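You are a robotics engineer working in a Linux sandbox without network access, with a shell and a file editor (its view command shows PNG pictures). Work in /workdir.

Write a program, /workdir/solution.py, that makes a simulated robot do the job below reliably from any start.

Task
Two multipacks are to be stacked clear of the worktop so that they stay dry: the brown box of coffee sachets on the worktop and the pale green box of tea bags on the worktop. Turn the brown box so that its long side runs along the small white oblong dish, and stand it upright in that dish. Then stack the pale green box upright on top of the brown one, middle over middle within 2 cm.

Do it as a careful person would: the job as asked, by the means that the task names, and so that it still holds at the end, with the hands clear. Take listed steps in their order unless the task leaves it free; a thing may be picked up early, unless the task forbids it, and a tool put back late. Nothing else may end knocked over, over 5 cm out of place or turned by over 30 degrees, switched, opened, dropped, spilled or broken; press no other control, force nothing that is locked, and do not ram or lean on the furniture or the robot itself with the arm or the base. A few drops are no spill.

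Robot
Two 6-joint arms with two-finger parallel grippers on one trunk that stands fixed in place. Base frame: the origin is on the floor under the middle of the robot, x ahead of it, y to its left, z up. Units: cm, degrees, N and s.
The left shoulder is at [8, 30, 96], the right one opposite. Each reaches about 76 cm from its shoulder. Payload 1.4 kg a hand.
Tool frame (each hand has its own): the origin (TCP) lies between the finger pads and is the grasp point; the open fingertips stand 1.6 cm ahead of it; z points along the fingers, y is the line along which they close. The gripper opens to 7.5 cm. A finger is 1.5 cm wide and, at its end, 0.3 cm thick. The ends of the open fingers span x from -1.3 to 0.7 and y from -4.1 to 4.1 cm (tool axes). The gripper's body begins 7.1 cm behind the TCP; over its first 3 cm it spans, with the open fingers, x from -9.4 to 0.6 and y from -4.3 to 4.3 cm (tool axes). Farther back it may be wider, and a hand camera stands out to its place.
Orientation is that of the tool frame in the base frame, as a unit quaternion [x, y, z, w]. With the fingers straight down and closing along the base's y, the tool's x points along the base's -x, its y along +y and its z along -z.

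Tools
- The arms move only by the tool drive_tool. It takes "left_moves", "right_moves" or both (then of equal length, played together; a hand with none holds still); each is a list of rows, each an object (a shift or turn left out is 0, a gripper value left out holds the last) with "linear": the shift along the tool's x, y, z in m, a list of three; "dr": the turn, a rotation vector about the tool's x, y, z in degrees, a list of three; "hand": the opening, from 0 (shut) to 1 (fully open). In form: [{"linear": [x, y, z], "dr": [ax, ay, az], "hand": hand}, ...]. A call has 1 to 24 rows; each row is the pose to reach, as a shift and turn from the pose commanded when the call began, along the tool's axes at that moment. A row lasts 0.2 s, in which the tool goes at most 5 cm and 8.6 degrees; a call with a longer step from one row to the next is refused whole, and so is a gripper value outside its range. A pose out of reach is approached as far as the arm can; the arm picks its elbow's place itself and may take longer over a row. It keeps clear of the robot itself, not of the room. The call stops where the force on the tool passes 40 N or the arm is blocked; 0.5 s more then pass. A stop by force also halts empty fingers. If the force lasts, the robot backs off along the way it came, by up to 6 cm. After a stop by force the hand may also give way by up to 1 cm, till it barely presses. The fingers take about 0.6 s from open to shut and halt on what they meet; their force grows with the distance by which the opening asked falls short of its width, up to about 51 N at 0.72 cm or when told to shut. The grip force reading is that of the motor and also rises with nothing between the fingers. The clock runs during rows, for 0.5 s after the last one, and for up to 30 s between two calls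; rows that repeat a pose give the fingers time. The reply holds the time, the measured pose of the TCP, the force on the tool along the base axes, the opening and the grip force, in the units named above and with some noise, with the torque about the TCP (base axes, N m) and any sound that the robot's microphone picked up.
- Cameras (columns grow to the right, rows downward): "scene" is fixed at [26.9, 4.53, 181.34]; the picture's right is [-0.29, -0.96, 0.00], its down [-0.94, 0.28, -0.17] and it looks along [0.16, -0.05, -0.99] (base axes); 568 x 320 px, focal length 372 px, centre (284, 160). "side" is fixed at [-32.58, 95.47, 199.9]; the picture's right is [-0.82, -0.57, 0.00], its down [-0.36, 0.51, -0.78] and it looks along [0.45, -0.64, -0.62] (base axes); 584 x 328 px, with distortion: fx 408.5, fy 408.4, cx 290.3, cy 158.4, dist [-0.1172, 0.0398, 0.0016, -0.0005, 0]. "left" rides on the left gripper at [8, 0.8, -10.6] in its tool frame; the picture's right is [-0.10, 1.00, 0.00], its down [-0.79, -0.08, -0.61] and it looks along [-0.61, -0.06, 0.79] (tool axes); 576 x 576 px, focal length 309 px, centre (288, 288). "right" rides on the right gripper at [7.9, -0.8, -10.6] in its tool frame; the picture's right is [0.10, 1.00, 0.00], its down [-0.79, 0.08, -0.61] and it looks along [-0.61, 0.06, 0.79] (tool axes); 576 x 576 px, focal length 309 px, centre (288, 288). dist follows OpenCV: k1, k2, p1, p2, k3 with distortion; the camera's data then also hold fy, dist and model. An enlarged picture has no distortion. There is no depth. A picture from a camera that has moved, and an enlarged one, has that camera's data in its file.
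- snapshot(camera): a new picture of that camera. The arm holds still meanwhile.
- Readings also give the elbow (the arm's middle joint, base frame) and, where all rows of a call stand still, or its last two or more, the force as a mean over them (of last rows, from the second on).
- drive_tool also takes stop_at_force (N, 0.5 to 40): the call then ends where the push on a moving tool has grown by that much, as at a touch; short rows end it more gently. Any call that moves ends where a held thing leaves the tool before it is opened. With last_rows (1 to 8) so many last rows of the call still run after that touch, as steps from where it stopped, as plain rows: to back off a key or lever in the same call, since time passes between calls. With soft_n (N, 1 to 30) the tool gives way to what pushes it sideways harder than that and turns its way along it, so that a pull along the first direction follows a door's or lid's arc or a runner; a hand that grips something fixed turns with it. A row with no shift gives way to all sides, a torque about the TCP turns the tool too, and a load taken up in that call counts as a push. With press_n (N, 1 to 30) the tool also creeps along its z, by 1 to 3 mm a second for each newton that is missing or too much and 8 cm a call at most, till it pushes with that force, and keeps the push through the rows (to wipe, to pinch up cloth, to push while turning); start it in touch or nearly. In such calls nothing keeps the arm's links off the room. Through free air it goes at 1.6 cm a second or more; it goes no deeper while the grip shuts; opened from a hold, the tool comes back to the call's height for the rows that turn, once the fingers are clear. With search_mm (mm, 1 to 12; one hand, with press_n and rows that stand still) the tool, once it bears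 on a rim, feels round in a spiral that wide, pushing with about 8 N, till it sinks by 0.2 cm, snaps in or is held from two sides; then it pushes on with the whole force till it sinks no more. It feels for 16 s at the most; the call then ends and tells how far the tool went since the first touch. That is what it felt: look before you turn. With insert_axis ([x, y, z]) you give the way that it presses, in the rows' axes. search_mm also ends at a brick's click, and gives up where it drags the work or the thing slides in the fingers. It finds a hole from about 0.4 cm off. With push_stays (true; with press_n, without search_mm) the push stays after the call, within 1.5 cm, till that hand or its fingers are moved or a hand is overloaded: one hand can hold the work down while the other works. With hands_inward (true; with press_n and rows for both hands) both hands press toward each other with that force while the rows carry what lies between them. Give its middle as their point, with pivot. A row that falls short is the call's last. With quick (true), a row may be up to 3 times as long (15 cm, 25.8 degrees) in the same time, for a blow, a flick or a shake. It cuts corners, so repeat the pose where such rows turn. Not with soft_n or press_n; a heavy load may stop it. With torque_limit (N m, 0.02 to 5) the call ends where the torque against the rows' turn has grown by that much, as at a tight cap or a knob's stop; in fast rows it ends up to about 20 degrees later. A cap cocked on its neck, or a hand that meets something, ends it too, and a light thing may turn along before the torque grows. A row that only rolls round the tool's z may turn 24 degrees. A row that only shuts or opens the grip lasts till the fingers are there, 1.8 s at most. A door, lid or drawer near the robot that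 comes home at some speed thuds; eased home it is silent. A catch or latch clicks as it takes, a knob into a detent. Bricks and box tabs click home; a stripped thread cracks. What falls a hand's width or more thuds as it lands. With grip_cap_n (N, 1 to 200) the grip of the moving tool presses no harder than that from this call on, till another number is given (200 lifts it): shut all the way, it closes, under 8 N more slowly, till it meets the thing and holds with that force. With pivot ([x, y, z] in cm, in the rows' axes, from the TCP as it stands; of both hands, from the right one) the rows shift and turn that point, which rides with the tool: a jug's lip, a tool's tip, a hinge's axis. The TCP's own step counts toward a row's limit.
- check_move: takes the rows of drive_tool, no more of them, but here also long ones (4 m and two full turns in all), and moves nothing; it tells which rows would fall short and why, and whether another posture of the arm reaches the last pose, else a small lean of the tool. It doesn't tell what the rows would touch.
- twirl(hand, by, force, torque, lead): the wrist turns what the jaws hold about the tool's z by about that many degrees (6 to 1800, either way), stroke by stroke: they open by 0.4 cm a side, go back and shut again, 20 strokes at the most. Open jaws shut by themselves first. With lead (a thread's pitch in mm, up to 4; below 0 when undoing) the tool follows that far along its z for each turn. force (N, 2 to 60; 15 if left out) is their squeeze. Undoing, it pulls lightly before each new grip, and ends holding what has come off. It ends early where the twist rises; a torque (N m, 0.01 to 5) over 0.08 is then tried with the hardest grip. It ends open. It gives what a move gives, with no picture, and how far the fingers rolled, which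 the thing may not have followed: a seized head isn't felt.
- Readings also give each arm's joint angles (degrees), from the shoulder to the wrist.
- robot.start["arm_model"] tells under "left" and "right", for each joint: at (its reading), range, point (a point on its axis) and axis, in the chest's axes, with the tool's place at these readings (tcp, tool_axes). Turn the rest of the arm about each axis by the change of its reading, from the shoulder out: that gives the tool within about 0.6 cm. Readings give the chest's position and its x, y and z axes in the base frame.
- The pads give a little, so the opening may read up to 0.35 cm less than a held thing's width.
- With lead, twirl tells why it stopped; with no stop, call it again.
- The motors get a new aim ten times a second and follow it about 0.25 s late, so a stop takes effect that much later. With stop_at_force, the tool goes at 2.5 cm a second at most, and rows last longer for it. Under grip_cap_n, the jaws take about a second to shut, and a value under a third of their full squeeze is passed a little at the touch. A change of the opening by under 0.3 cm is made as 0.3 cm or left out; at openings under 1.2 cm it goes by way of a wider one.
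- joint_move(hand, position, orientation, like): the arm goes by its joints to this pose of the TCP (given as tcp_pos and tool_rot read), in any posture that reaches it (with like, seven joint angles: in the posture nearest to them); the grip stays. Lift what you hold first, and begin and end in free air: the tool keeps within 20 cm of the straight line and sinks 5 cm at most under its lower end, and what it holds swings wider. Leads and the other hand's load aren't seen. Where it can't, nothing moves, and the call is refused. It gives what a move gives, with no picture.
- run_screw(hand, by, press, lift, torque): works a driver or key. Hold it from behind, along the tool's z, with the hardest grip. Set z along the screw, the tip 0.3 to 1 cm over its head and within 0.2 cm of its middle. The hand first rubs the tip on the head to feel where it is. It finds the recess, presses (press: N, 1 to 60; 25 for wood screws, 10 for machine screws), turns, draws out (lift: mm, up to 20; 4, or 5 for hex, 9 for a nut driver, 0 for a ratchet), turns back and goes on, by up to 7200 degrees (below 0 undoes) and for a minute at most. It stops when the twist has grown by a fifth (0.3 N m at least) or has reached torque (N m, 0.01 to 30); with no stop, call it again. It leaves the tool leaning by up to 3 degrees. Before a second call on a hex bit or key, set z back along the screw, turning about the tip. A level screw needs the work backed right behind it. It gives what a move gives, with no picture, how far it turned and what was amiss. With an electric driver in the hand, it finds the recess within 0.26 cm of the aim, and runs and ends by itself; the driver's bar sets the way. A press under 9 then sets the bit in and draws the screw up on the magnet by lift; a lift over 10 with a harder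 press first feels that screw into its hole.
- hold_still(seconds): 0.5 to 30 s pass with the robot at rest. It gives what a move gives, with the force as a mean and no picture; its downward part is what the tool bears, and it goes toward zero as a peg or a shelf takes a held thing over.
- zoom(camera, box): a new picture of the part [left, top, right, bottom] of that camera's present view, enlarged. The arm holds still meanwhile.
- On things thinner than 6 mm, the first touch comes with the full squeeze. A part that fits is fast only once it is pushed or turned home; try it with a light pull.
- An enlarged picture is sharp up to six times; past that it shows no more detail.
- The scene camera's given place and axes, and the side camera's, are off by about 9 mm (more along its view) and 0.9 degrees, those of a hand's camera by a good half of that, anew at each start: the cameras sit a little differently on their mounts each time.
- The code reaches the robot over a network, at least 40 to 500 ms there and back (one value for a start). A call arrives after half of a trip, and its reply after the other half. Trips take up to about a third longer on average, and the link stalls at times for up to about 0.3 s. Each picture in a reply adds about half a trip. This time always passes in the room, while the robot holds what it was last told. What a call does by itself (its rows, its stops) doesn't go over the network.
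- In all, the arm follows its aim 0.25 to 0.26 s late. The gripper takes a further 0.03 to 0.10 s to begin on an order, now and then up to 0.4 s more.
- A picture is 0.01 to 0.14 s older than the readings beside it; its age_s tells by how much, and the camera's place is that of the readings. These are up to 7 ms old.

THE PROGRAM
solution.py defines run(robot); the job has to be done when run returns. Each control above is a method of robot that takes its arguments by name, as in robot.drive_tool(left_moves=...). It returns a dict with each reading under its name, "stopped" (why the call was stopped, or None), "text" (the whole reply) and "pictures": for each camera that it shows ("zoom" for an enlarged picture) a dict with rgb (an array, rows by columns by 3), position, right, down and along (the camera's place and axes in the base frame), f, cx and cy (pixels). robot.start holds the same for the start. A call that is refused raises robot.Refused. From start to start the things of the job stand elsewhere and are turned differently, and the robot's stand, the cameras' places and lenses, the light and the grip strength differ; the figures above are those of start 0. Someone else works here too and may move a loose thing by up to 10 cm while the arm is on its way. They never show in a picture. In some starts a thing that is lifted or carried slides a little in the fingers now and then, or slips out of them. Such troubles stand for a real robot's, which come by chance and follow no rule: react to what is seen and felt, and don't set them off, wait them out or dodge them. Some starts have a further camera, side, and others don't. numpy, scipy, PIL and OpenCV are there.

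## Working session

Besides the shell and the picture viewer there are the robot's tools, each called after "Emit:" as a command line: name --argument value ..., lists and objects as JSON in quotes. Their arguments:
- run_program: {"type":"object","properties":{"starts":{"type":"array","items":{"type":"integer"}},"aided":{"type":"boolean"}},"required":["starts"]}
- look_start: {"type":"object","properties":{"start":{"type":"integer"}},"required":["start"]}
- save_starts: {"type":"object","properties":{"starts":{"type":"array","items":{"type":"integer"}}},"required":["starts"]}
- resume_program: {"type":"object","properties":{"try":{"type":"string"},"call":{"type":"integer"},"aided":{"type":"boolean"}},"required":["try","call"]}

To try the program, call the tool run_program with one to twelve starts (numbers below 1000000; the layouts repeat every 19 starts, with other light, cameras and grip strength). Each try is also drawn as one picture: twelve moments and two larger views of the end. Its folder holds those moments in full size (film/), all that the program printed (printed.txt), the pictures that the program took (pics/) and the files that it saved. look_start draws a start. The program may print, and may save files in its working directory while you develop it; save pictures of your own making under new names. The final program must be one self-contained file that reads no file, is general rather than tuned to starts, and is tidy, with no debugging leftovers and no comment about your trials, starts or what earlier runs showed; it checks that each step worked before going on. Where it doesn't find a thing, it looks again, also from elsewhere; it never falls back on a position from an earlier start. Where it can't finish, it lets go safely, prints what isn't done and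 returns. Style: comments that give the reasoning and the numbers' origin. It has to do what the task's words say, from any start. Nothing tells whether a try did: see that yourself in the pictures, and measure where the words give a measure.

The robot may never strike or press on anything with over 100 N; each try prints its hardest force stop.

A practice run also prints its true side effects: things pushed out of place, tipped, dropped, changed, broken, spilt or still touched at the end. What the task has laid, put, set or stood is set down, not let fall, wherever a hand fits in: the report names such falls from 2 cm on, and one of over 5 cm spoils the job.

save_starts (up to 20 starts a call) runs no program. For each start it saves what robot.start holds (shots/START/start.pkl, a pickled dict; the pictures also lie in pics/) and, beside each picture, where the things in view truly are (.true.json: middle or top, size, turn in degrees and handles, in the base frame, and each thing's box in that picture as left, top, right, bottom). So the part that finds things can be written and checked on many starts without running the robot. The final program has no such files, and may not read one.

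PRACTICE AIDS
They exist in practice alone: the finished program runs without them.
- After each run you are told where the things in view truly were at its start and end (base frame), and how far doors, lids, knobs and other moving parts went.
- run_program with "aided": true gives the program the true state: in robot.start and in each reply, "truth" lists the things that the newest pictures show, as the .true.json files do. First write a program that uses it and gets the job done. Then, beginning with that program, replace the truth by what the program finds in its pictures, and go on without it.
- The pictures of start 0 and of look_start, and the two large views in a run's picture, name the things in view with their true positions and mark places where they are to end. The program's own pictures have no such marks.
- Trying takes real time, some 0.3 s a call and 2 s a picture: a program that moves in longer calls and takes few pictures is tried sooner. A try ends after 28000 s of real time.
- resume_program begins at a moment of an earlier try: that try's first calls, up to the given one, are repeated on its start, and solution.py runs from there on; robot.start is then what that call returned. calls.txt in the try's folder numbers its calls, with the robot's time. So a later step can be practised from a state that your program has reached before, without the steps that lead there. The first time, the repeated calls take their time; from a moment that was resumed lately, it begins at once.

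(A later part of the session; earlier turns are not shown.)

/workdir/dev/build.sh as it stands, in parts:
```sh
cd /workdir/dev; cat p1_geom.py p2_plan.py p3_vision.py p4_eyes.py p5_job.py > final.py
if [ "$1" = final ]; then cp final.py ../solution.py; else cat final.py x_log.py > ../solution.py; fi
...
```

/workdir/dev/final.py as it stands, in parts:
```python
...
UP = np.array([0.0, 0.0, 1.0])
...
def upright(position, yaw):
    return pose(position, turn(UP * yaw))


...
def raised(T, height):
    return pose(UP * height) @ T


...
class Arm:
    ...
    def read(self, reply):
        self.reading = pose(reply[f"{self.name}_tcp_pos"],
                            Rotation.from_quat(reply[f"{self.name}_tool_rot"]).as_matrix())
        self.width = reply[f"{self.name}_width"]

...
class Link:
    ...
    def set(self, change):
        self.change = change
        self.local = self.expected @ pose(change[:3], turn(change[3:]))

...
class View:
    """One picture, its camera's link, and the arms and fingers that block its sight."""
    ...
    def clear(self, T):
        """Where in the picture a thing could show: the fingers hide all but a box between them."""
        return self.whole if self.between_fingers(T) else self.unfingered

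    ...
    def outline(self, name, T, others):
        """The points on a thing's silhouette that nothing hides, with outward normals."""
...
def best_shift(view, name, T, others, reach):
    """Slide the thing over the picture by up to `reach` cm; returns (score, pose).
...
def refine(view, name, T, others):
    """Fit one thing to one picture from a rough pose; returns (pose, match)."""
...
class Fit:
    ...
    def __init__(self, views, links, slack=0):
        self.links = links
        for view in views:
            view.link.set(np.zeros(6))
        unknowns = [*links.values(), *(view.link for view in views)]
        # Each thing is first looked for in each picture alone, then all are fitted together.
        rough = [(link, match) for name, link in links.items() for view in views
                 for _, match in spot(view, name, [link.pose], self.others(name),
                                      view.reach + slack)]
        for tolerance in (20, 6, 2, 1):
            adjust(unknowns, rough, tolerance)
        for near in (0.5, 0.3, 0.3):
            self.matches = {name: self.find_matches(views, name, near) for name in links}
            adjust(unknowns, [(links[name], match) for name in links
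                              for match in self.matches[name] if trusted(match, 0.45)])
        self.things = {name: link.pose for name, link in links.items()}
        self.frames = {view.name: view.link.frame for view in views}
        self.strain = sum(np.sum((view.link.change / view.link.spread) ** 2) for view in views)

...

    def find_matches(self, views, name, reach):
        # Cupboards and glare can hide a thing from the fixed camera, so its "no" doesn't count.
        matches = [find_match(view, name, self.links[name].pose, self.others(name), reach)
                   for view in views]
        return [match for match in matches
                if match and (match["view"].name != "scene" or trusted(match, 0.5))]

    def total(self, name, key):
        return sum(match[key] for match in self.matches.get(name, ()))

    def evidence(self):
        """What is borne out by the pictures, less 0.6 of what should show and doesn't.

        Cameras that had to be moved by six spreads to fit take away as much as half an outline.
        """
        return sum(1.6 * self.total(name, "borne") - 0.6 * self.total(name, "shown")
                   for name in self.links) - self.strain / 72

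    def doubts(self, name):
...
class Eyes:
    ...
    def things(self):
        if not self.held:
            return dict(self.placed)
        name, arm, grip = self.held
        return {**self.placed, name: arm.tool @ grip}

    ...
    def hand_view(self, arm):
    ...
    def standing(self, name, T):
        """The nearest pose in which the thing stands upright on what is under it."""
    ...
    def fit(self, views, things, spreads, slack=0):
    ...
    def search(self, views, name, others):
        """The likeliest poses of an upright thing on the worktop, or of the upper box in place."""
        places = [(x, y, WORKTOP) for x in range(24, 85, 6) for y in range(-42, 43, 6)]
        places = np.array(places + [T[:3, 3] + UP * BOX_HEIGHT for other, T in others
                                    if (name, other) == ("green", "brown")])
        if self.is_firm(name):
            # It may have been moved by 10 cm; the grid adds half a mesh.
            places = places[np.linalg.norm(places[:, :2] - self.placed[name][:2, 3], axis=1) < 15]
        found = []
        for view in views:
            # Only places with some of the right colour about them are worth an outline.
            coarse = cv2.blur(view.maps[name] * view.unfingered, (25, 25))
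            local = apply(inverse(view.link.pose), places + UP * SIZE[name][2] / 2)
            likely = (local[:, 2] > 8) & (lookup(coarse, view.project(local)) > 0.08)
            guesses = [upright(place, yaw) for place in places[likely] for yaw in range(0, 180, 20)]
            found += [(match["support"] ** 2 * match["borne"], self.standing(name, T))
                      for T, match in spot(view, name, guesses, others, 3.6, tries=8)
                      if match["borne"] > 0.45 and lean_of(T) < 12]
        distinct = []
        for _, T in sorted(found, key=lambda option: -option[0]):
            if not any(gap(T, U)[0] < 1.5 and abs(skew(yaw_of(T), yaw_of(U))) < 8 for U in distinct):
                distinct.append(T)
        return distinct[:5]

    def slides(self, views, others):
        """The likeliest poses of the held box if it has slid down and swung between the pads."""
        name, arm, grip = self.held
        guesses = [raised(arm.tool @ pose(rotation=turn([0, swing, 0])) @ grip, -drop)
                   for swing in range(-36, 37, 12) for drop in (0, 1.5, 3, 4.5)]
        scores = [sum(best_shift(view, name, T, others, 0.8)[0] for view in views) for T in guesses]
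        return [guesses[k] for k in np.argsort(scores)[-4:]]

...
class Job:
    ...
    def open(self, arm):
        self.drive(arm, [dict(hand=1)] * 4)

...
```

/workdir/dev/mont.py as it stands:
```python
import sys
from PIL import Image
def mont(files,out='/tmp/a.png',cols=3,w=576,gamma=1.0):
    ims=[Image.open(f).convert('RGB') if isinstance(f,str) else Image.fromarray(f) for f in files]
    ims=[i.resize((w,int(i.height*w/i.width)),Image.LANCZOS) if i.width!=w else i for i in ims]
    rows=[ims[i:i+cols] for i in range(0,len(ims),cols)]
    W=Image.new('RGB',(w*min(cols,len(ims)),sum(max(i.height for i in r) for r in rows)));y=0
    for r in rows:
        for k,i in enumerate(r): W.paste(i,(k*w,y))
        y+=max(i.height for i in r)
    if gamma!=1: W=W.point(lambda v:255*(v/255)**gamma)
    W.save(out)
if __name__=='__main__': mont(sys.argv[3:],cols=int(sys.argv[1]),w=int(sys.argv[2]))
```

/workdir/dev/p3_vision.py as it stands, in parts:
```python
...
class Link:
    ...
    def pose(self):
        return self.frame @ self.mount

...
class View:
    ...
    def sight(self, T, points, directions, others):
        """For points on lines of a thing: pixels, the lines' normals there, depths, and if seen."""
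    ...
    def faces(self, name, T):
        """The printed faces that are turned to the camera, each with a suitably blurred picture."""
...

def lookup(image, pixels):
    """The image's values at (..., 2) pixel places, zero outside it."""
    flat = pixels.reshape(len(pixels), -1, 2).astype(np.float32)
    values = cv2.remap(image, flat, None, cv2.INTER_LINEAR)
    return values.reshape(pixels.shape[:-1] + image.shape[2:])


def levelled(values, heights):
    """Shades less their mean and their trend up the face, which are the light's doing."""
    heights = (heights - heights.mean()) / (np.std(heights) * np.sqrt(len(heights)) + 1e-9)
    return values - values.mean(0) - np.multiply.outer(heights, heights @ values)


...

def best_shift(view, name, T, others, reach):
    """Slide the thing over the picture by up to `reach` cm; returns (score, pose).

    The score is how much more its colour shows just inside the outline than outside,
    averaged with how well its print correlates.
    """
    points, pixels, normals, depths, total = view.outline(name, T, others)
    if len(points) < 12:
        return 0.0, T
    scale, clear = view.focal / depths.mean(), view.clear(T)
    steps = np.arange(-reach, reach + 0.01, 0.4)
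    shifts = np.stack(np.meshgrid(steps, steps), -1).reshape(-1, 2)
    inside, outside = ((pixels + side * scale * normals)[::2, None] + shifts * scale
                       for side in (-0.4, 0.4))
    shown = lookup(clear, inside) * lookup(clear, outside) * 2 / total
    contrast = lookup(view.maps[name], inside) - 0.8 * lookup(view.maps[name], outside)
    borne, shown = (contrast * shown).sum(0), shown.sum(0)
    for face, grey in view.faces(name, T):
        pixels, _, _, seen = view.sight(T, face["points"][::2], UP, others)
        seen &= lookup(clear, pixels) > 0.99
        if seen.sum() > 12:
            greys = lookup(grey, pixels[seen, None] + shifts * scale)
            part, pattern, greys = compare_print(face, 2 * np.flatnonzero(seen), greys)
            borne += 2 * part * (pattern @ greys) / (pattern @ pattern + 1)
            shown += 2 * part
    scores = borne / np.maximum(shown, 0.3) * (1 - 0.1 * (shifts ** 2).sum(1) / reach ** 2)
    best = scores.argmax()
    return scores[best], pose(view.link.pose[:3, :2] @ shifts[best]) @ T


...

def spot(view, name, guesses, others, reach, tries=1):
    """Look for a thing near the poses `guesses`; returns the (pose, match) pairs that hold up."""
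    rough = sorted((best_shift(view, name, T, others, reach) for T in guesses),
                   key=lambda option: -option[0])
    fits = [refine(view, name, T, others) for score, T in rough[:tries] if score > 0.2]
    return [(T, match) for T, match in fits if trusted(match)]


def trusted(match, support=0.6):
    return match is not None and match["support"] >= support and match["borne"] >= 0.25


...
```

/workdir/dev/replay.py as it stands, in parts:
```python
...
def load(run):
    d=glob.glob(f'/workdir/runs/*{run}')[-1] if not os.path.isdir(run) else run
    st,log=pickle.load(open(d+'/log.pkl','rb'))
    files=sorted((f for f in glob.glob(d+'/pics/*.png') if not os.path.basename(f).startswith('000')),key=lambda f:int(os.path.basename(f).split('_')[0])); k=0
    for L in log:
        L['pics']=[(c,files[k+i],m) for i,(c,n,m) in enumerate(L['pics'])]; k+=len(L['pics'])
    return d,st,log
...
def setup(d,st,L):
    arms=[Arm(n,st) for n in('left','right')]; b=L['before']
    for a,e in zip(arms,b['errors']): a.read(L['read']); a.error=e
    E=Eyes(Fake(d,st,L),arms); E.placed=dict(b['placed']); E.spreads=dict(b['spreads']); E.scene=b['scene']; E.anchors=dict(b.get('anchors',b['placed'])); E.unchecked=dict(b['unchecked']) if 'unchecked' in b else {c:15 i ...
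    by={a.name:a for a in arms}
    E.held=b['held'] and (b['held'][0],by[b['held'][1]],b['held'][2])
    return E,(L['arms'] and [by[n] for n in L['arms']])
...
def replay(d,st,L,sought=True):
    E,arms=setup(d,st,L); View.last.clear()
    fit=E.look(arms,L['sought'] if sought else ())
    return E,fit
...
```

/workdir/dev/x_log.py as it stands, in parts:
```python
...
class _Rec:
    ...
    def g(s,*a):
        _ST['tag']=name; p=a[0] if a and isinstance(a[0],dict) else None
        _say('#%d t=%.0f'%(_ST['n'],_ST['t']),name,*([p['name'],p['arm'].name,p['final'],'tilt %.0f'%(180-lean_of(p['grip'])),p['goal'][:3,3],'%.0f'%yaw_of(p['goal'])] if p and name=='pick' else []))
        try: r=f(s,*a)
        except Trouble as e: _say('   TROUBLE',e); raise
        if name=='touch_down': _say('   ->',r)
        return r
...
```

View /tmp/a.png

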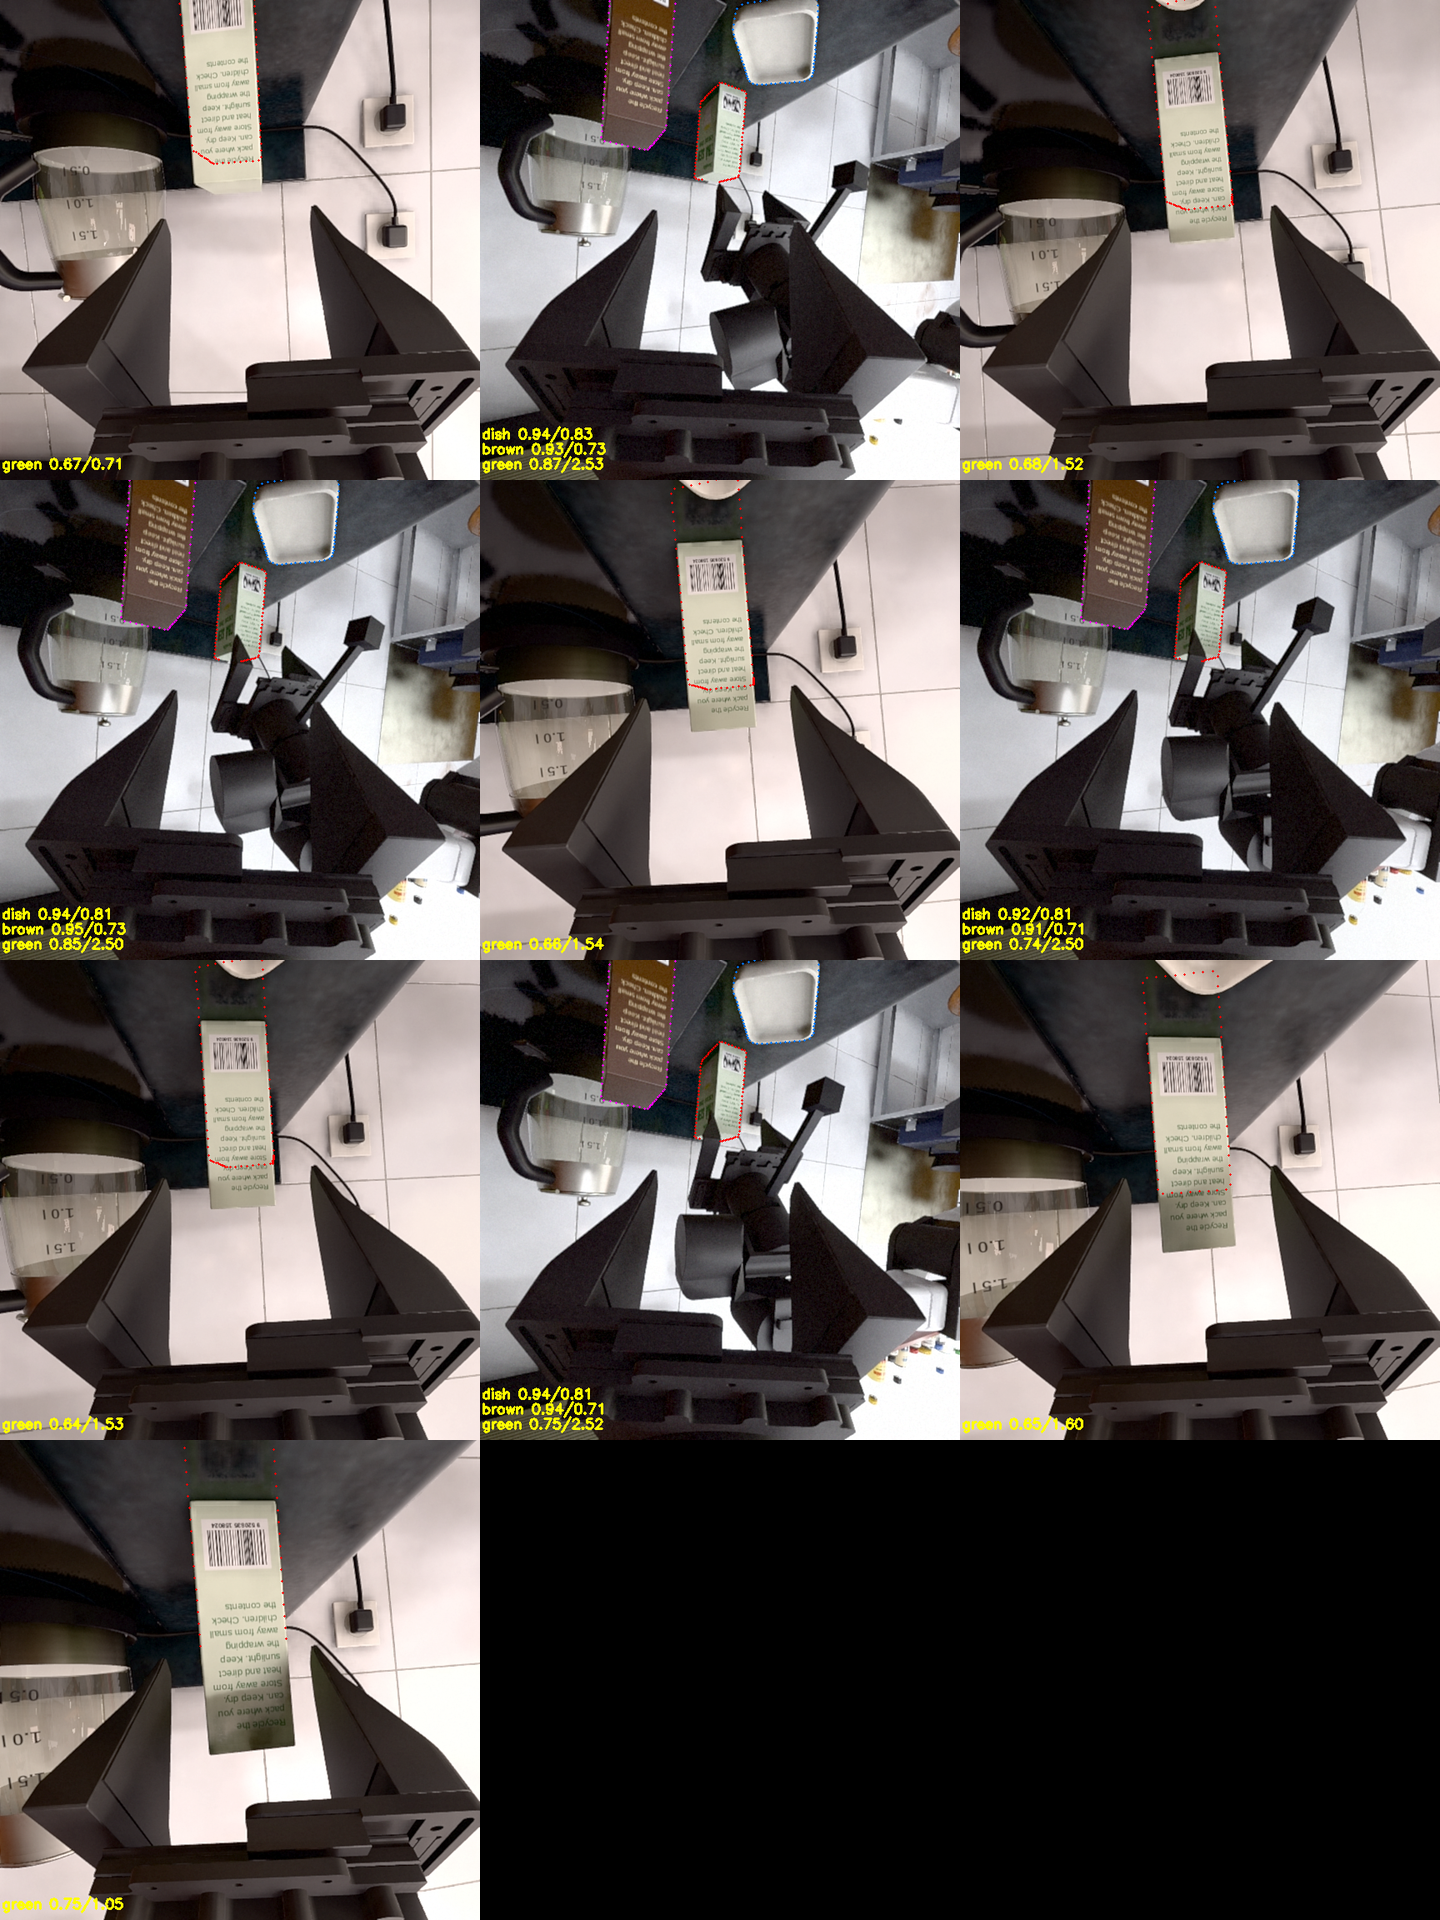

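```bash
cd /workdir/dev; cat chain.py t_all.py vis.py; python3 - <<'E'
import pickle,glob,numpy as np
from scipy.spatial.transform import Rotation as R
np.set_printoptions(precision=1,suppress=True,linewidth=200)
o=[]
for d in sorted(glob.glob('/workdir/runs/00[89]*')):
    st,L=pickle.load(open(d+'/log.pkl','rb'))
    E=np.array([[np.linalg.norm(e[:3,3]),np.linalg.norm(R.from_matrix(e[:3,:3]).as_rotvec(degrees=True))] for l in L for e in l['before']['errors']])
    o.append('%s %.1f/%.0f'%(d.split('start')[-1],*E.max(0)))
print(' | '.join(o))
E
```

```text
"""chain.py RUN first last: replay looks carrying the state on"""
exec(open('/workdir/dev/replay.py').read().split("if __name__")[0])
def chain(d,st,log,first,last):
    prev=None
    for i in range(first,last+1):
        L=log[i]; E,arms=setup(d,st,L)
        if prev:
            held=E.held and E.held[:2]
            E.placed,E.spreads,E.scene,E.unchecked,E.looked_from=prev.placed,prev.spreads,prev.scene,prev.unchecked,prev.looked_from
            E.anchors=prev.anchors
            for a,b in zip(E.arms,prev.arms): a.error=b.error
            E.held=prev.held and (prev.held[0],next(a for a in E.arms if a.name==prev.held[1].name),prev.held[2])
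            if held and not E.held:
                # gripped since the last look: the box keeps its place in the tool as it was then
                arm=held[1]; now=arm.reading; arm.reading=next(a for a in prev.arms if a.name==arm.name).reading
                E.grasp(held[0],arm,E.placed[held[0]]); arm.reading=now
            elif E.held and not held:
                arm=E.held[1]; now=arm.reading; arm.reading=prev.held[1].reading; E.let_go(); arm.reading=now
        if L["tag"]=="survey" and not E.held: E.spreads={n:FRESH if s==FIRM else s for n,s in E.spreads.items()}
        View.last.clear(); t=time.process_time(); fit=E.look(arms,L['sought']); prev=E
        yield i,L,E,fit,time.process_time()-t
if __name__=='__main__':
    d,st,log=load(sys.argv[1]); ims=[]
    for i,L,E,fit,t in chain(d,st,log,int(sys.argv[2]),int(sys.argv[3])):
        print(i,L['tag'][:5],report(E,fit,L['truth']),*[(a.name[0]+str(a.error[:3,3])+str(turn_vector(a.error[:3,:3]))) for a in E.arms if a.name in fit.frames])
        ims+=[draw(v,fit) for v in View.last.values() if len(sys.argv)>4 and v.name==sys.argv[4]]
    if ims: mont(ims,cols=min(4,len(ims)),w=400)
"""chain-replay all looks; writes summary rows"""
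exec(open('/workdir/dev/chain.py').read().rsplit('if __name__',1)[0])
from multiprocessing import Pool
def one(run):
    d,st,log=load(run); out=[]; last={}
    for i,L,E,fit,t in chain(d,st,log,0,len(log)-1):
        err={k:apply(T,UP[None]*SIZE[k][2]/2)[0]-L['truth'][k][0] for k,T in E.things.items() if k in L['truth']}
        yaw={k:skew(yaw_of(T),L['truth'][k][1]) for k,T in E.things.items() if k in L['truth']}
        chi={v.name:np.hypot(*(np.array(gap(v.link.expected,fit.frames[v.name]))/v.link.spread[[0,3]])) for v in View.last.values()}
        moves=[]
        for a in E.arms:
            if a.name in fit.frames:
                n=sum(a.name in fit.witnesses(k) for k in fit.things); loaded=bool(E.held and E.held[1] is a)
                if a.name in last: moves.append((*gap(last[a.name][0],a.reading),*gap(last[a.name][1],a.error),min(n,last[a.name][2]),loaded!=last[a.name][3]))
                last[a.name]=(a.reading,a.error,n,loaded)
        out.append(dict(run=run,i=i,tag=L['tag'],t=t,err=err,yaw=yaw,doubts=[k for k in fit.things if fit.doubts(k)],text=report(E,fit,L['truth']),chi=chi,moves=moves,
            sup={(k,m['view'].name):(m['support'],m['shown']) for k in fit.matches for m in fit.matches[k]}))
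    return out
if __name__=='__main__':
    runs=[os.path.basename(p) for a in sys.argv[1:] for p in sorted(glob.glob('/workdir/runs/'+a)) if os.path.exists(p+'/log.pkl')]
    with Pool(2) as p: R=[r for o in p.map(one,runs,1) for r in o]
    pickle.dump(R,open('/tmp/all.pkl','wb'))
    np.set_printoptions(precision=2)
    P=[50,90,99,100]
    print(len(R),'time',np.percentile([r['t'] for r in R],P))
    rel=lambda r: max([np.linalg.norm(a-b) for a in r['err'].values() for b in r['err'].values()]+[0])
    ry=lambda r: max([abs(a-b) for a in r['yaw'].values() for b in r['yaw'].values()]+[0])
    print('rel',np.percentile([rel(r) for r in R],P),'yaw',np.percentile([ry(r) for r in R],P),'chi',np.percentile([c for r in R for k,c in r['chi'].items() if k!='scene'],P),'scene',np.percentile([c for r in R for k,c in r['chi'].items() if k=='scene'],P))
    for k in SIZE: print(k,'support',np.percentile([v[0] for r in R for (n,c),v in r['sup'].items() if n==k and c!='scene' and v[1]>.5],[1,5,10,25,50]))
    bad=[r for r in R if r['doubts'] or rel(r)>1.2 or ry(r)>4.5 or max(r['chi'].values())>5.5]
    print(len(bad),'bad')
    for r in bad[:int(os.environ.get('N',30))]: print(r['run'].replace('_start',':'),r['i'],r['tag'][:5],r['text'],'chi %.1f'%max(r['chi'].values()))
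import pickle,sys,time,os
for f in('p1_geom','p2_plan','p3_vision','p4_eyes'): exec(compile(open(f'/workdir/dev/{f}.py').read(),f,'exec'))
from mont import mont
np.set_printoptions(precision=1,suppress=True,linewidth=200)
_vi=View.__init__
def _init(s,name,picture,*a,**k): _vi(s,name,picture,*a,**k); s.raw=picture['rgb']; s.__class__.last[name]=s
View.__init__=_init; View.last={}
COL={'brown':(255,0,255),'green':(255,0,0),'dish':(0,120,255)}
def draw(v,fit,k=1):
    im=cv2.resize(v.raw,None,fx=k,fy=k,interpolation=cv2.INTER_CUBIC); im=(255*(im/255)**.75).astype(np.uint8)
    keep=v.link; v.link=Link(fit.frames[v.name],FIRM,keep.mount); y=14
    for n,T in fit.things.items():
        l=v.outline(n,T,[(m,U) for m,U in fit.things.items() if m!=n])
        for p in (l[1] if len(l[0]) else []): cv2.circle(im,tuple(int(np.clip(x,-9999,9999)) for x in np.round((p+.5)*k-.5)),1,COL[n],-1)
        for m in fit.matches[n]:
            if m['view'] is v: cv2.putText(im,'%s %.2f/%.2f'%(n,m['support'],m['shown']),(2,im.shape[0]-y),0,.55,(255,255,0),2); y+=18
    v.link=keep
    return im
13 1.6/5 | 14 1.2/5 | 15 1.3/6 | 16 2.3/7 | 17 2.0/6 | 18 1.5/5 | 19 1.4/5 | 20 3.0/7 | 21 3.2/5 | 22 2.3/8 | 4 1.5/7 | 7 1.2/5 | 23 3.3/7 | 24 1.3/6 | 25 1.4/3 | 26 1.5/5 | 27 1.7/4 | 28 4.1/15 | 29 1.5/6 | 30 1.7/3 | 31 1.2/5 | 32 1.3/4 | 33 1.7/4 | 4 1.5/7
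```

```bash
cd /workdir/dev; python3 - <<'E'
import pickle,glob,numpy as np
from scipy.spatial.transform import Rotation as R
np.set_printoptions(precision=1,suppress=True,linewidth=200)
for d in sorted(glob.glob('/workdir/runs/00[89]*')):
    st,L=pickle.load(open(d+'/log.pkl','rb'))
    for k in(0,1):
        n=np.array([np.linalg.norm(l['before']['errors'][k][:3,3]) for l in L])
        if n.max()>1.9 and '28' not in d:
            i=np.flatnonzero(n>1.9); j=n.argmax(); e=L[j]['before']['errors'][k]
            print(d.split('/')[-1],'lr'[k],'looks',i[0]-1,'-',i[-1]-1,L[i[0]-1]['tag'],'max at',j-1,L[j-1]['tag'],e[:3,3],R.from_matrix(e[:3,:3]).as_rotvec(degrees=True),n[max(0,i[0]-2):i[-1]+2])
E
```

```text
008_start16 l looks 30 - 43 pick max at 43 release [-1.8 -1.   0.1] [-2.7 -1.5  3.3] [1.3 1.9 1.9 1.9 1.9 1.9 1.9 1.9 1.9 1.9 1.9 1.9 1.9 1.9 1.9 2. ]
008_start16 r looks 5 - 37 pick max at 9 set_down [ 1.4 -1.4  1.2] [ 0.2  4.7 -4.9] [1.8 1.9 1.9 2.  2.1 2.2 2.3 2.2 2.1 2.2 1.  1.2 1.3 1.4 1.5 1.6 1.7 1.8 1.8 1.7 1.9 1.9 2.  1.7 1.1 1.1 2.  2.  2.1 2.2 2.2 2.2 2.1 2.  2.  1.9]
008_start17 r looks 25 - 25 set_down max at 25 set_down [-0.2  1.  -1.7] [-5.  -1.3 -1.8] [1.6 1.8 2.  1.7]
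008_start20 l looks 17 - 49 pick max at 46 set_down [1.5 1.8 0.1] [-0.8  2.9 -0. ] [1.6 1.5 2.  2.  2.  2.  2.  2.  2.  2.  2.  2.1 2.1 2.1 2.1 2.1 2.2 2.1 2.1 2.2 1.5 1.4 1.3 1.4 1.3 1.3 1.4 1.6 1.7 2.  2.  2.3 2.3 2.3 2.1 1.7]
008_start20 r looks 1 - 34 pick max at 9 carry [ 1.1 -2.3  1.5] [-2.5  2.7 -0.9] [0.  0.9 2.5 2.5 2.6 2.6 2.5 2.5 2.6 2.5 3.  2.6 1.5 1.3 1.4 1.7 1.9 0.9 1.7 1.7 1.8 1.6 1.8 1.6 1.7 1.8 1.8 2.  1.8 2.1 2.3 2.6 2.8 2.8 2.6 2.4 1.2]
008_start21 l looks 1 - 44 pick max at 39 set_down [1.  2.2 2.1] [2.2 1.5 4.6] [0.  1.7 1.9 1.9 1.9 1.9 1.9 2.1 2.2 2.3 2.4 2.5 2.5 2.3 1.9 1.9 1.9 1.9 1.9 1.9 1.9 1.9 1.9 1.8 1.8 1.7 1.7 1.7 2.2 1.5 1.6 1.7 1.7 1.9 2.  2.2 2.4 2.6 2.8 3.  3.2 2.8 2.7 2.8 2.8 3. ]
008_start22 r looks 17 - 24 pick max at 22 carry [ 2.  -1.1  0.3] [ 1.3  3.7 -3. ] [0.7 1.8 2.  2.1 2.2 2.2 2.2 2.3 2.2 1.9 1.7]
009_start23 l looks 1 - 1 pick max at 1 pick [-2.3 -0.9 -2.1] [-0.3 -2.7  0.5] [0.  0.9 3.3 1.4]
```

```bash
cd /workdir/dev; export OMP_NUM_THREADS=1; cat > t_dbg.py <<'E'
exec(open('/workdir/dev/replay.py').read().rsplit('if __name__',1)[0])
d,st,log=load('009_start28'); ims=[]
for i in(1,2):
    L=log[i]; E,arms=setup(d,st,L); View.last.clear()
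    v=E.hand_view(arms[0]); T=E.things['green']; oth=[(n,U) for n,U in E.things.items() if n!='green']
    s,U=best_shift(v,'green',T,oth,v.reach); W,m=refine(v,'green',U,oth)
    print(i,'reach',v.reach,'score',s,(U-T)[:3,3],(W-T)[:3,3],m['support'],m['shown'])
    for dz in(-4,-3,-2,-1,0,1,2,3,4,5):
        s,U=best_shift(v,'green',raised(T,dz),oth,1.2); W2,m=refine(v,'green',U,oth); print('   ',dz,'%.2f'%s,(W2-T)[:3,3],'%.2f %.2f'%(m['support'],m['shown']))
    im=v.raw.copy()
    for P,c in((T,(0,0,255)),(W,(255,0,0))):
        for p in v.outline('green',P,oth)[1]: cv2.circle(im,tuple(int(x) for x in p),1,c,-1)
    ims+=[im[:330,110:440],np.repeat((v.maps['green']*255).astype(np.uint8)[...,None],3,2)[:330,110:440]]
mont([np.ascontiguousarray(i) for i in ims],cols=4,w=330)
E
python3 t_dbg.py
```

```text
1 reach 4.300000000000001 score 0.5382532092991841 [ 0.7 -0.5 -4. ] [ 0.3 -0.6 -4. ] 0.67299688059976 0.7252553156908815
    -4 0.60 [ 0.2 -0.6 -4. ] 0.67 0.73
    -3 0.65 [-0.5 -1.3 -0.8] 0.99 1.14
    -2 0.79 [-0.5 -1.3 -0.8] 0.99 1.14
    -1 0.79 [-0.5 -1.3 -0.8] 0.99 1.14
    0 0.40 [-0.5 -1.3 -0.8] 0.99 1.14
    1 0.24 [-0.3 -1.2  2.9] 0.42 1.60
    2 0.35 [-0.3 -1.2  2.9] 0.42 1.60
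    3 0.47 [-0.3 -1.2  2.9] 0.42 1.60
    4 0.38 [-0.3 -1.2  2.9] 0.42 1.60
    5 0.29 [-0.3 -1.2  5.4] 0.26 1.60
2 reach 3.4368574732039967 score 0.6418121325201036 [-0.1  0.2 -0.6] [-0.3  0.1 -0.4] 0.6572175676370168 1.5029522916476292
    -4 0.56 [ 0.   0.2 -4.6] 0.44 0.76
    -3 0.47 [-0.1  0.3 -4.2] 0.46 0.77
    -2 0.50 [-0.2  0.1 -0.8] 0.66 1.46
    -1 0.63 [-0.2  0.2 -0.4] 0.68 1.52
    0 0.62 [-0.5 -0.2 -0.3] 0.61 1.48
    1 0.43 [-0.5 -0.2 -0.1] 0.55 1.48
    2 0.78 [0.7 0.6 2.6] 1.00 1.60
    3 0.80 [0.7 0.6 2.6] 1.00 1.60
    4 0.76 [0.7 0.6 2.6] 1.00 1.60
    5 0.27 [0.7 0.6 2.6] 1.00 1.60
```

View /tmp/a.png

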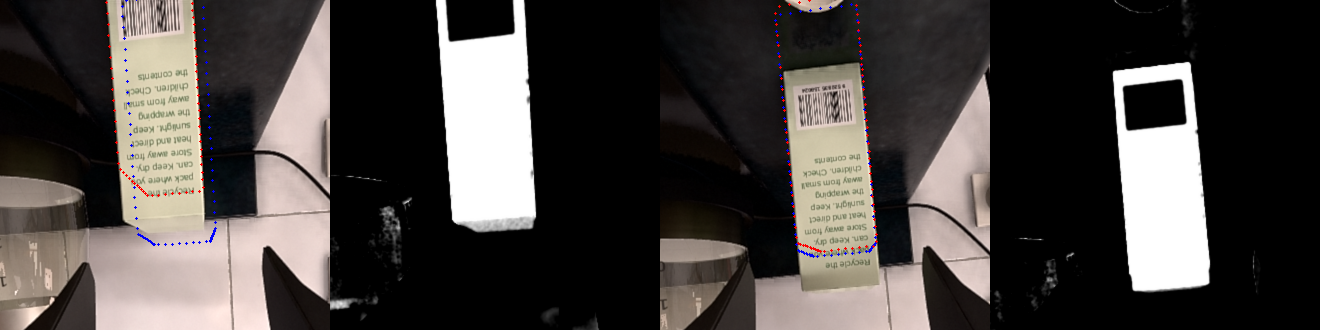

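```bash
cd /workdir/dev; export OMP_NUM_THREADS=1; python3 - <<'E'
def rep(s,a,b):
    assert s.count(a)==1,(a,s.count(a)); return s.replace(a,b)
v=open('p3_vision.py').read()
v=rep(v,'''def lookup(image, pixels):
    """The image's values at (..., 2) pixel places, zero outside it."""
    flat = pixels.reshape(len(pixels), -1, 2).astype(np.float32)
    values = cv2.remap(image, flat, None, cv2.INTER_LINEAR)
''','''def lookup(image, pixels, border=cv2.BORDER_CONSTANT):
    """The image's values at (..., 2) pixel places; by default zero outside it."""
    flat = pixels.reshape(len(pixels), -1, 2).astype(np.float32)
    values = cv2.remap(image, flat, None, cv2.INTER_LINEAR, borderMode=border)
''')
v=rep(v,'''def best_shift(view, name, T, others, reach):
    """Slide the thing over the picture by up to `reach` cm; returns (score, pose).
''','''def best_shifts(view, name, T, others, reach):
    """Slide the thing over the picture by up to `reach` cm; returns three (score, pose) peaks.
''')
v=rep(v,'''        return 0.0, T
    scale, clear''','''        return [(0.0, T)]
    scale, clear''')
v=rep(v,'''lookup(grey, pixels[seen, None] + shifts * scale)''','''lookup(grey, pixels[seen, None] + shifts * scale, cv2.BORDER_REPLICATE)''')
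v=rep(v,'''    best = scores.argmax()
    return scores[best], pose(view.link.pose[:3, :2] @ shifts[best]) @ T
''','''    peaks = []
    for _ in range(3):
        shift = shifts[scores.argmax()]
        peaks.append((scores.max(), pose(view.link.pose[:3, :2] @ shift) @ T))
        scores[np.linalg.norm(shifts - shift, axis=1) < 1.5] = 0
    return peaks
''')
a=v.index('def spot('); b=v.index('def trusted')
v=v[:a]+'''def spot(view, name, rough, others):
    """Refine rough (score, pose) pairs in turn, and yield the (pose, match) pairs that hold up."""
    for score, guess in rough:
        if score > 0.2:
            T, match = refine(view, name, guess, others)
            if trusted(match):
                yield T, match


def evidence(borne, shown):
    """What is borne out by a picture, less 0.6 of what should show and doesn't."""
    return borne - 0.6 * (shown - borne)


'''+v[b:]
open('p3_vision.py','w').write(v)
e=open('p4_eyes.py').read()
e=rep(e,'''        rough = [(link, match) for name, link in links.items() for view in views
                 for _, match in spot(view, name, [link.pose], self.others(name),
                                      view.reach + slack)]
''','''        rough = [(link, match) for name, link in links.items() for view in views
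                 if (match := self.first_match(view, name, view.reach + slack))]
''')
e=rep(e,'''    def find_matches(self''','''    def first_match(self, view, name, reach):
        """The best match near where the thing is expected; a nearly full one ends the search."""
        others, matches = self.others(name), []
        for _, match in spot(view, name, best_shifts(view, name, self.links[name].pose, others,
                                                     reach), others):
            matches.append(match)
            if match["support"] > 0.85:
                break
        return max(matches, key=lambda m: evidence(m["borne"], m["shown"]), default=None)

    def find_matches(self''')
e=rep(e,'''        """What is borne out by the pictures, less 0.6 of what should show and doesn't.

        Cameras that had to be moved by six spreads to fit take away as much as half an outline.
        """
        return sum(1.6 * self.total(name, "borne") - 0.6 * self.total(name, "shown")
                   for name in self.links) - self.strain / 72
''','''        """The evidence for all things; moving a camera by six spreads costs half an outline."""
        return sum(evidence(self.total(name, "borne"), self.total(name, "shown"))
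                   for name in self.links) - self.strain / 72
''')
e=rep(e,'''            guesses = [upright(place, yaw) for place in places[likely] for yaw in range(0, 180, 20)]
            found += [(match["support"] ** 2 * match["borne"], self.standing(name, T))
                      for T, match in spot(view, name, guesses, others, 3.6, tries=8)
''','''            rough = [best_shifts(view, name, upright(place, yaw), others, 3.6)[0]
                     for place in places[likely] for yaw in range(0, 180, 20)]
            rough.sort(key=lambda option: -option[0])
            found += [(match["support"] ** 2 * match["borne"], self.standing(name, T))
                      for T, match in spot(view, name, rough[:8], others)
''')
e=rep(e,'''        scores = [sum(best_shift(view, name, T, others, 0.8)[0] for view in views) for T in guesses]''','''        scores = [sum(best_shifts(view, name, T, others, 0.8)[0][0] for view in views)
                  for T in guesses]''')
open('p4_eyes.py','w').write(e)
E
cat > t_contrast.py <<'E'
exec(open('/workdir/dev/replay.py').read().rsplit('if __name__',1)[0])
from multiprocessing import Pool
def ratios(run,idx=None):
    d,st,log=load(run); out=[]
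    for i in idx or range(1,len(log),3):
        L=log[i]; E,arms=setup(d,st,L); View.last.clear()
        views=[E.hand_view(a) for a in arms or E.arms]; fit=E.fit(views,E.things,E.spreads)
        for v in views:
          for n in('green','brown'):
            T=fit.things[n]
            for face,grey in v.faces(n,T):
                px,_,_,seen=v.sight(T,face['points'],UP,fit.others(n)); seen&=lookup(v.clear(T),px)>.99
                if seen.sum()<25: continue
                h=face['points'][seen,2]; p=levelled(face['shades'][seen],h); g=levelled(lookup(grey,px[seen]),h)
                out.append((n=='green',face['worth']<1,p@g/np.sqrt(p@p*(g@g)+1e-9),g.std()/p.std(),lookup(v.maps[n],px[seen]).mean(),g.std()))
    return out
if __name__=='__main__':
    np.set_printoptions(precision=2)
    print(np.array(ratios('009_start28',[3,5,6,7])))
    with Pool(2) as p: A=np.array(sum(p.map(ratios,[os.path.basename(x) for x in glob.glob('/workdir/runs/00[89]*') if '28' not in x]),[]))
    for g in(0,1):
        for nar in(0,1):
            B=A[(A[:,0]==g)&(A[:,1]==nar)&(A[:,2]>.6)]; print(g,nar,len(B),*[np.percentile(B[:,k],[0,1,5,25,50]) for k in(3,4,5)])
E
time python3 t_contrast.py; python3 chain.py 009_start28 0 11 | cut -c1-190
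```

```text
[[ 1.    1.    0.84  0.63  0.67 19.79]
 [ 1.    1.    0.87  0.84  0.65 26.41]
 [ 1.    0.    0.64  0.29  0.02 12.06]
 [ 0.    1.    0.71  1.06  1.   12.11]
 [ 1.    1.    0.68  1.44  0.21 45.11]
 [ 1.    1.    0.67  0.99  0.23 28.75]
 [ 1.    1.    0.69  1.15  0.26 31.07]]
0 0 263 [0.36 0.43 0.53 0.84 0.98] [0.3  0.58 0.65 0.74 0.81] [12.51 16.48 23.7  37.97 45.9 ]
0 1 292 [0.34 0.47 0.58 0.83 1.02] [0.3  0.48 0.56 0.61 0.65] [13.98 14.97 18.3  27.09 35.67]
1 0 273 [0.11 0.24 0.4  0.76 0.95] [0.   0.03 0.43 0.72 0.79] [ 4.56  9.06 16.08 28.8  36.68]
1 1 386 [0.42 0.52 0.58 0.73 0.82] [0.06 0.18 0.46 0.64 0.66] [ 4.66  6.46 17.23 21.49 24.7 ]
0 surve b:lrs4.6 g:lrs5.1 d:lr2.0  g[-0.2  0.8  0.2] -0 b[-0.1  0.8  0.1] 1 d[-0.1  0.8  0.2] 1 l[-0.1  0.2  0.6][-1.5  0.9  4.8] r[-0.1  0.3  0.5][-0.5 -0.4  2.3]
1 pick b:r0.7   g:lr3.3  d:r0.8   g[-0.2  0.8  0.2] 0 b[-0.2  0.8 -0. ] 1 d[-0.1  0.8  0.1] 1 l[-0.8  0.7  0.9][-1.3 -1.5  4.9] r[-0.   0.2  0.4][-0.1 -0.2  2.4]
2 pick b:r0.7   g:lr3.6  d:r0.8   g[-0.2  0.9  0.2] 0 b[-0.2  0.8 -0. ] 1 d[-0.   0.8  0.1] 1 l[-0.5  0.7  0.6][-1.1 -2.5  4.6] r[-0.   0.2  0.5][-0.1 -0.2  2.4]
3 pick b:r0.6   g:lr3.3  d:r0.8   g[-0.2  0.8  0.1] 0 b[-0.2  0.8 -0. ] 1 d[-0.1  0.7  0.1] 1 l[-0.8  0.7  0.9][-1.  -1.4  4.7] r[-0.   0.2  0.4][-0.2 -0.1  2.4]
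4 pick b:r0.7   g:lr3.3  d:r0.8   g[-0.2  0.9  0.1] 0 b[-0.1  0.8 -0. ] 1 d[-0.1  0.8  0.1] 1 l[-0.9  0.7  0.8][-0.7 -0.7  4.7] r[-0.   0.2  0.4][-0.2 -0.2  2.4]
5 pick b:0.0    g:l1.6   d:0.0    g[-0.2  0.9  0.2] -0 b[-0.1  0.8 -0. ] 1 d[-0.1  0.8  0.1] 1 l[-0.9  0.7  0.8][-0.6 -0.7  4.6]
6 pick b:0.0    g:l1.3   d:0.0    g[-0.2  0.9  0.2] 0 b[-0.1  0.8 -0. ] 1 d[-0.1  0.8  0.1] 1 l[-0.9  0.7  0.7][-0.6 -0.6  4.7]
7 pick b:0.0    g:l1.3   d:0.0    g[-0.2  0.8  0.2] 0 b[-0.1  0.8 -0. ] 1 d[-0.1  0.8  0.1] 1 l[-0.9  0.7  0.6][-0.6 -0.6  4.9]
8 pick b:0.0    g:l1.3   d:0.0    g[-0.2  0.9  0.2] 0 b[-0.1  0.8 -0. ] 1 d[-0.1  0.8  0.1] 1 l[-0.8  0.7  0.6][-0.6 -0.3  5. ]
9 pick b:0.0    g:l1.3   d:0.0    g[-0.2  0.8  0.2] -0 b[-0.1  0.8 -0. ] 1 d[-0.1  0.8  0.1] 1 l[-0.9  0.7  0.6][-0.8 -0.3  5.2]
10 pick b:0.0    g:l1.2   d:0.0    g[-0.8 -0.2  0.2] 1 b[-0.1  0.8 -0. ] 1 d[-0.1  0.8  0.1] 1 l[-0.3  0.5 -0.2][-0.7  0.2  4.8]
11 carry b:r0.7   g:lr1.6  d:r0.7   b[-0.1  0.7 -0. ] 1 d[0.  0.6 0. ] 0 g[-0.8 -0.2  0.5] 3 L3/2 l[-0.4  0.8 -0.3][-0.9  0.   5. ] r[-0.   0.2  0.5][-0.   0.   2.5]
real	0m43.853s
user	1m18.172s
sys	0m0.848s
```

```bash
cd /workdir/dev; export OMP_NUM_THREADS=1; time N=24 python3 t_all.py '00[6789]*' | cut -c1-165
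```

```text
1600 time [ 0.25  0.38  9.89 13.14]
rel [0.28 0.5  0.88 7.58] yaw [ 1.01  2.38  5.87 27.87] chi [0.66 1.63 2.93 6.26] scene [0.42 1.01 2.74 3.84]
brown support [0.66 0.78 0.82 0.88 0.93]
green support [0.71 0.82 0.87 0.93 0.97]
dish support [0.61 0.73 0.78 0.89 0.98]
66 bad
007:11 2 pick b:r1.3   g:r2.1   d:?0.0   g[0.7 0.4 0.3] 0 b[0.7 0.4 0. ] -1 d[0.8 0.5 0. ] -1 chi 0.4
007:2 19 pick b:r1.3   g:r1.4   d:0.2    b[ 0.7  0.8 -0.1] 1 d[ 0.5  0.5 -0. ] 0 g[ 0.5  0.8 -0.1] -4 chi 1.5
007:3 9 set_d b:lr2.9  g:ls2.0  d:?0.5   g[ 1.  -0.9  0.1] 0 d[ 0.8 -0.9  0. ] -0 b[ 0.9 -1.3  0. ] -1 L4/5 chi 2.3
007:3 12 set_d b:lr2.9  g:ls2.0  d:l?0.4  g[ 1.1 -0.6  0.1] 0 d[ 0.6 -1.3  0.1] -1 b[ 1.  -0.9 -0.3] -1 L1/2 chi 1.2
007:4 9 surve b:lrs3.7 g:lr3.3  d:lrs2.9 g[ 0.  -0.1 -0. ] 8 b[ 0.3 -0.1 -0.1] -0 d[ 0.2 -0.2  0.1] 1 chi 2.0
007:4 11 pick b:l1.0   g:lr3.1  d:l0.6   g[ 0.  -0.1 -0. ] 4 b[ 0.4 -0.1 -0. ] -1 d[ 0.2 -0.2  0. ] 1 chi 1.0
007:4 12 pick b:0.0    g:r1.1   d:0.0    g[ 0. -0.  0.] 7 b[ 0.4 -0.1 -0. ] -1 d[ 0.2 -0.2  0. ] 1 chi 0.8
007:4 13 pick b:0.0    g:r1.0   d:0.0    g[ 0. -0.  0.] 7 b[ 0.4 -0.1 -0. ] -1 d[ 0.2 -0.2  0. ] 1 chi 0.6
007:4 14 pick b:0.0    g:r0.8   d:0.0    g[ 0.  -0.1  0. ] 8 b[ 0.4 -0.1 -0. ] -1 d[ 0.2 -0.2  0. ] 1 chi 0.3
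007:4 15 pick b:0.0    g:r0.8   d:0.0    g[ 0. -0.  0.] 7 b[ 0.4 -0.1 -0. ] -1 d[ 0.2 -0.2  0. ] 1 chi 0.4
007:5 25 pick b:lr3.6  g:?0.5   d:r1.0   d[0.  0.3 0. ] 0 g[-0.1  0.2  0. ] 1 b[ 0.1  0.2 -0. ] 1 chi 1.5
007:5 26 pick b:lr2.8  g:r0.5   d:r0.9   d[ 0.   0.2 -0. ] 0 g[-0.1  0.2  0.1] 2 b[ 0.1  0.2 -0.1] 0 chi 6.0
007:5 27 pick b:l0.4   g:0.0    d:0.0    d[ 0.   0.2 -0. ] 0 g[-0.1  0.2  0.1] 2 b[ 0.2  0.3 -0.2] -0 chi 6.0
007:5 32 carry b:r2.0   g:?0.1   d:r0.7   d[0.1 0.2 0. ] 0 g[-0.1  0.2  0.1] 2 b[ 0.2  0.4 -0.2] 1 chi 1.4
007:6 2 pick b:r1.3   g:r2.0   d:r0.3   g[-0.3  0.4  0. ] 1 b[ 0.1  0.2 -0.1] -6 d[-0.1  0.5 -0. ] 0 chi 0.8
007:6 7 carry b:lr2.3  g:r1.5   d:l1.2   g[ 0.   0.4 -0. ] 4 d[-0.2  0.4  0. ] -1 b[-0.2  0.3 -0.1] -1 L3/4 chi 1.2
007:7 51 pick b:r0.3   g:r1.2   d:0.0    d[ 0.2 -0.   0.1] 1 g[0.4 0.3 0. ] -4 b[ 0.1 -0.1  0.1] 1 chi 2.3
007:7 55 pick b:r0.3   g:r1.4   d:0.0    d[ 0.2 -0.   0.1] 1 g[0.4 0.2 0.1] -3 b[ 0.1 -0.1  0. ] 1 chi 1.7
007:8 19 pick b:r1.3   g:r1.8   d:r0.4   b[ 0.3 -0.8 -0.1] -6 d[ 0.3 -0.4  0. ] 0 g[0.3 0.  0. ] 3 chi 1.0
007:8 21 pick b:r1.1   g:r1.3   d:r0.3   b[ 0.1 -0.6 -0.1] -1 d[ 0.4 -0.4 -0. ] -1 g[ 0.4 -0.3  0. ] 4 chi 1.1
008:13 2 pick b:r1.2   g:r1.1   d:?0.1   g[ 0.4 -0.   0.3] 0 b[ 0.7  0.1 -0. ] 0 d[ 0.6 -0.1  0.1] 0 chi 0.9
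008:13 3 pick b:r1.1   g:r1.0   d:?0.1   g[ 0.5 -0.   0.3] 1 b[0.6 0.1 0. ] 0 d[ 0.6 -0.1  0.1] 0 chi 0.6
008:13 17 pick b:?0.0   g:r1.5   d:0.0    g[0.1 0.2 0.3] -0 d[0.4 0.1 0.1] 1 b[0.4 0.1 0.1] 0 chi 0.9
008:18 15 pick b:r1.4   g:r2.2   d:r0.3   b[ 0.3 -0.2 -0.1] -5 d[-0.4  0.6  0.1] 1 g[-0.   0.5 -0. ] 0 chi 1.4
real	6m21.256s
user	12m24.880s
sys	0m2.442s
```

```bash
cd /workdir/dev; export OMP_NUM_THREADS=1; cp /tmp/all.pkl /tmp/all_multi.pkl; cat > t_cmp.py <<'E'
import pickle,sys,numpy as np
rel=lambda r: max([np.linalg.norm(a-b) for a in r['err'].values() for b in r['err'].values()]+[0])
ry=lambda r: max([abs(a-b) for a in r['yaw'].values() for b in r['yaw'].values()]+[0])
for f in sys.argv[1:]:
    R=pickle.load(open(f,'rb'))
    print(f,len(R),'rel>1:',sum(rel(r)>1 for r in R),'yaw>4.5:',sum(ry(r)>4.5 for r in R),'doubts',sum(bool(r['doubts']) for r in R),'chi>5',sum(max(r['chi'].values())>5 for r in R),'p99',np.percentile([rel(r) for r in R],99).round(2),np.percentile([ry(r) for r in R],[90,99]).round(1))
    seen=set()
    for r in sorted(R,key=lambda r:-max(rel(r),ry(r)/5)):
        if r['run'] not in seen and len(seen)<6: seen.add(r['run']); print('  ',r['run'].replace('_start',':'),r['i'],r['tag'][:5],r['text'])
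E
python3 t_cmp.py /tmp/all_multi.pkl; sed -i 's/if match\["support"\] > 0.85:/if match["support"] > float(os.environ.get("EARLY",0.85)):/' p4_eyes.py; EARLY=0 N=0 python3 t_all.py '00[6789]*' > /dev/null; cp /tmp/all.pkl /tmp/all_first.pkl; python3 t_cmp.py /tmp/all_first.pkl
```

```text
/tmp/all_multi.pkl 1600 rel>1: 9 yaw>4.5: 34 doubts 29 chi>5 4 p99 0.88 [2.4 5.9]
   009:29 3 pick b:lr2.6  g:r1.3   d:l1.0   g[ 1.1  7.2 -0.1] 28 b[ 0.4 -0.2  0. ] -0 d[ 0.4 -0.4 -0. ] 0
   009:24 6 carry b:r1.3   g:l0.7   d:r1.0   b[ 0.2 -0.1 -0. ] -0 d[ 0.5 -0.1  0. ] -0 g[ 0.4 -0.1  3.1] 1 L3/3
   007:8 19 pick b:r1.3   g:r1.8   d:r0.4   b[ 0.3 -0.8 -0.1] -6 d[ 0.3 -0.4  0. ] 0 g[0.3 0.  0. ] 3
   007:4 14 pick b:0.0    g:r0.8   d:0.0    g[ 0.  -0.1  0. ] 8 b[ 0.4 -0.1 -0. ] -1 d[ 0.2 -0.2  0. ] 1
   009:26 15 pick b:r1.4   g:r1.5   d:0.1    b[ 1.1 -0.  -0.1] -5 d[ 0.7  0.3 -0. ] 0 g[ 0.5  0.9 -0. ] 2
   008:7 15 pick b:r1.2   g:r1.4   d:0.1    b[ 0.5  0.2 -0. ] -5 d[ 0.1  0.3 -0. ] 0 g[-0.1  0.9  0. ] 2
/tmp/all_first.pkl 1600 rel>1: 9 yaw>4.5: 28 doubts 29 chi>5 0 p99 0.84 [2.3 5.5]
   009:29 3 pick b:lr2.5  g:r1.3   d:l1.0   g[ 1.6  7.7 -0.1] 28 b[ 0.5 -0.2  0.1] 0 d[ 0.4 -0.4 -0. ] 0
   008:7 33 pick b:r0.3   g:r1.4   d:0.0    d[ 0.2 -0.1  0. ] 0 g[0.1 0.3 0.1] 8 b[ 0.3 -0.1  0. ] -1
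   009:26 15 pick b:r1.4   g:r1.4   d:0.1    b[ 1.3  0.1 -0.1] -5 d[ 0.8  0.3 -0. ] 0 g[ 0.6  1.  -0. ] 2
   008:18 17 pick b:r1.3   g:r2.3   d:r0.4   b[ 0.2 -0.2 -0.1] -5 d[-0.5  0.6  0.1] 2 g[-0.1  0.5  0. ] 1
   009:31 17 pick b:r1.3   g:r2.3   d:?0.2   b[ 0.1 -0.2 -0. ] -6 d[-0.1  0.1  0. ] 0 g[-0.4  0.2  0.2] 1
   009:28 11 carry b:r0.7   g:lr1.6  d:r0.7   b[-0.1  0.7 -0. ] 1 d[0.  0.6 0. ] 0 g[-0.8 -0.2  0.5] 3 L3/2
```

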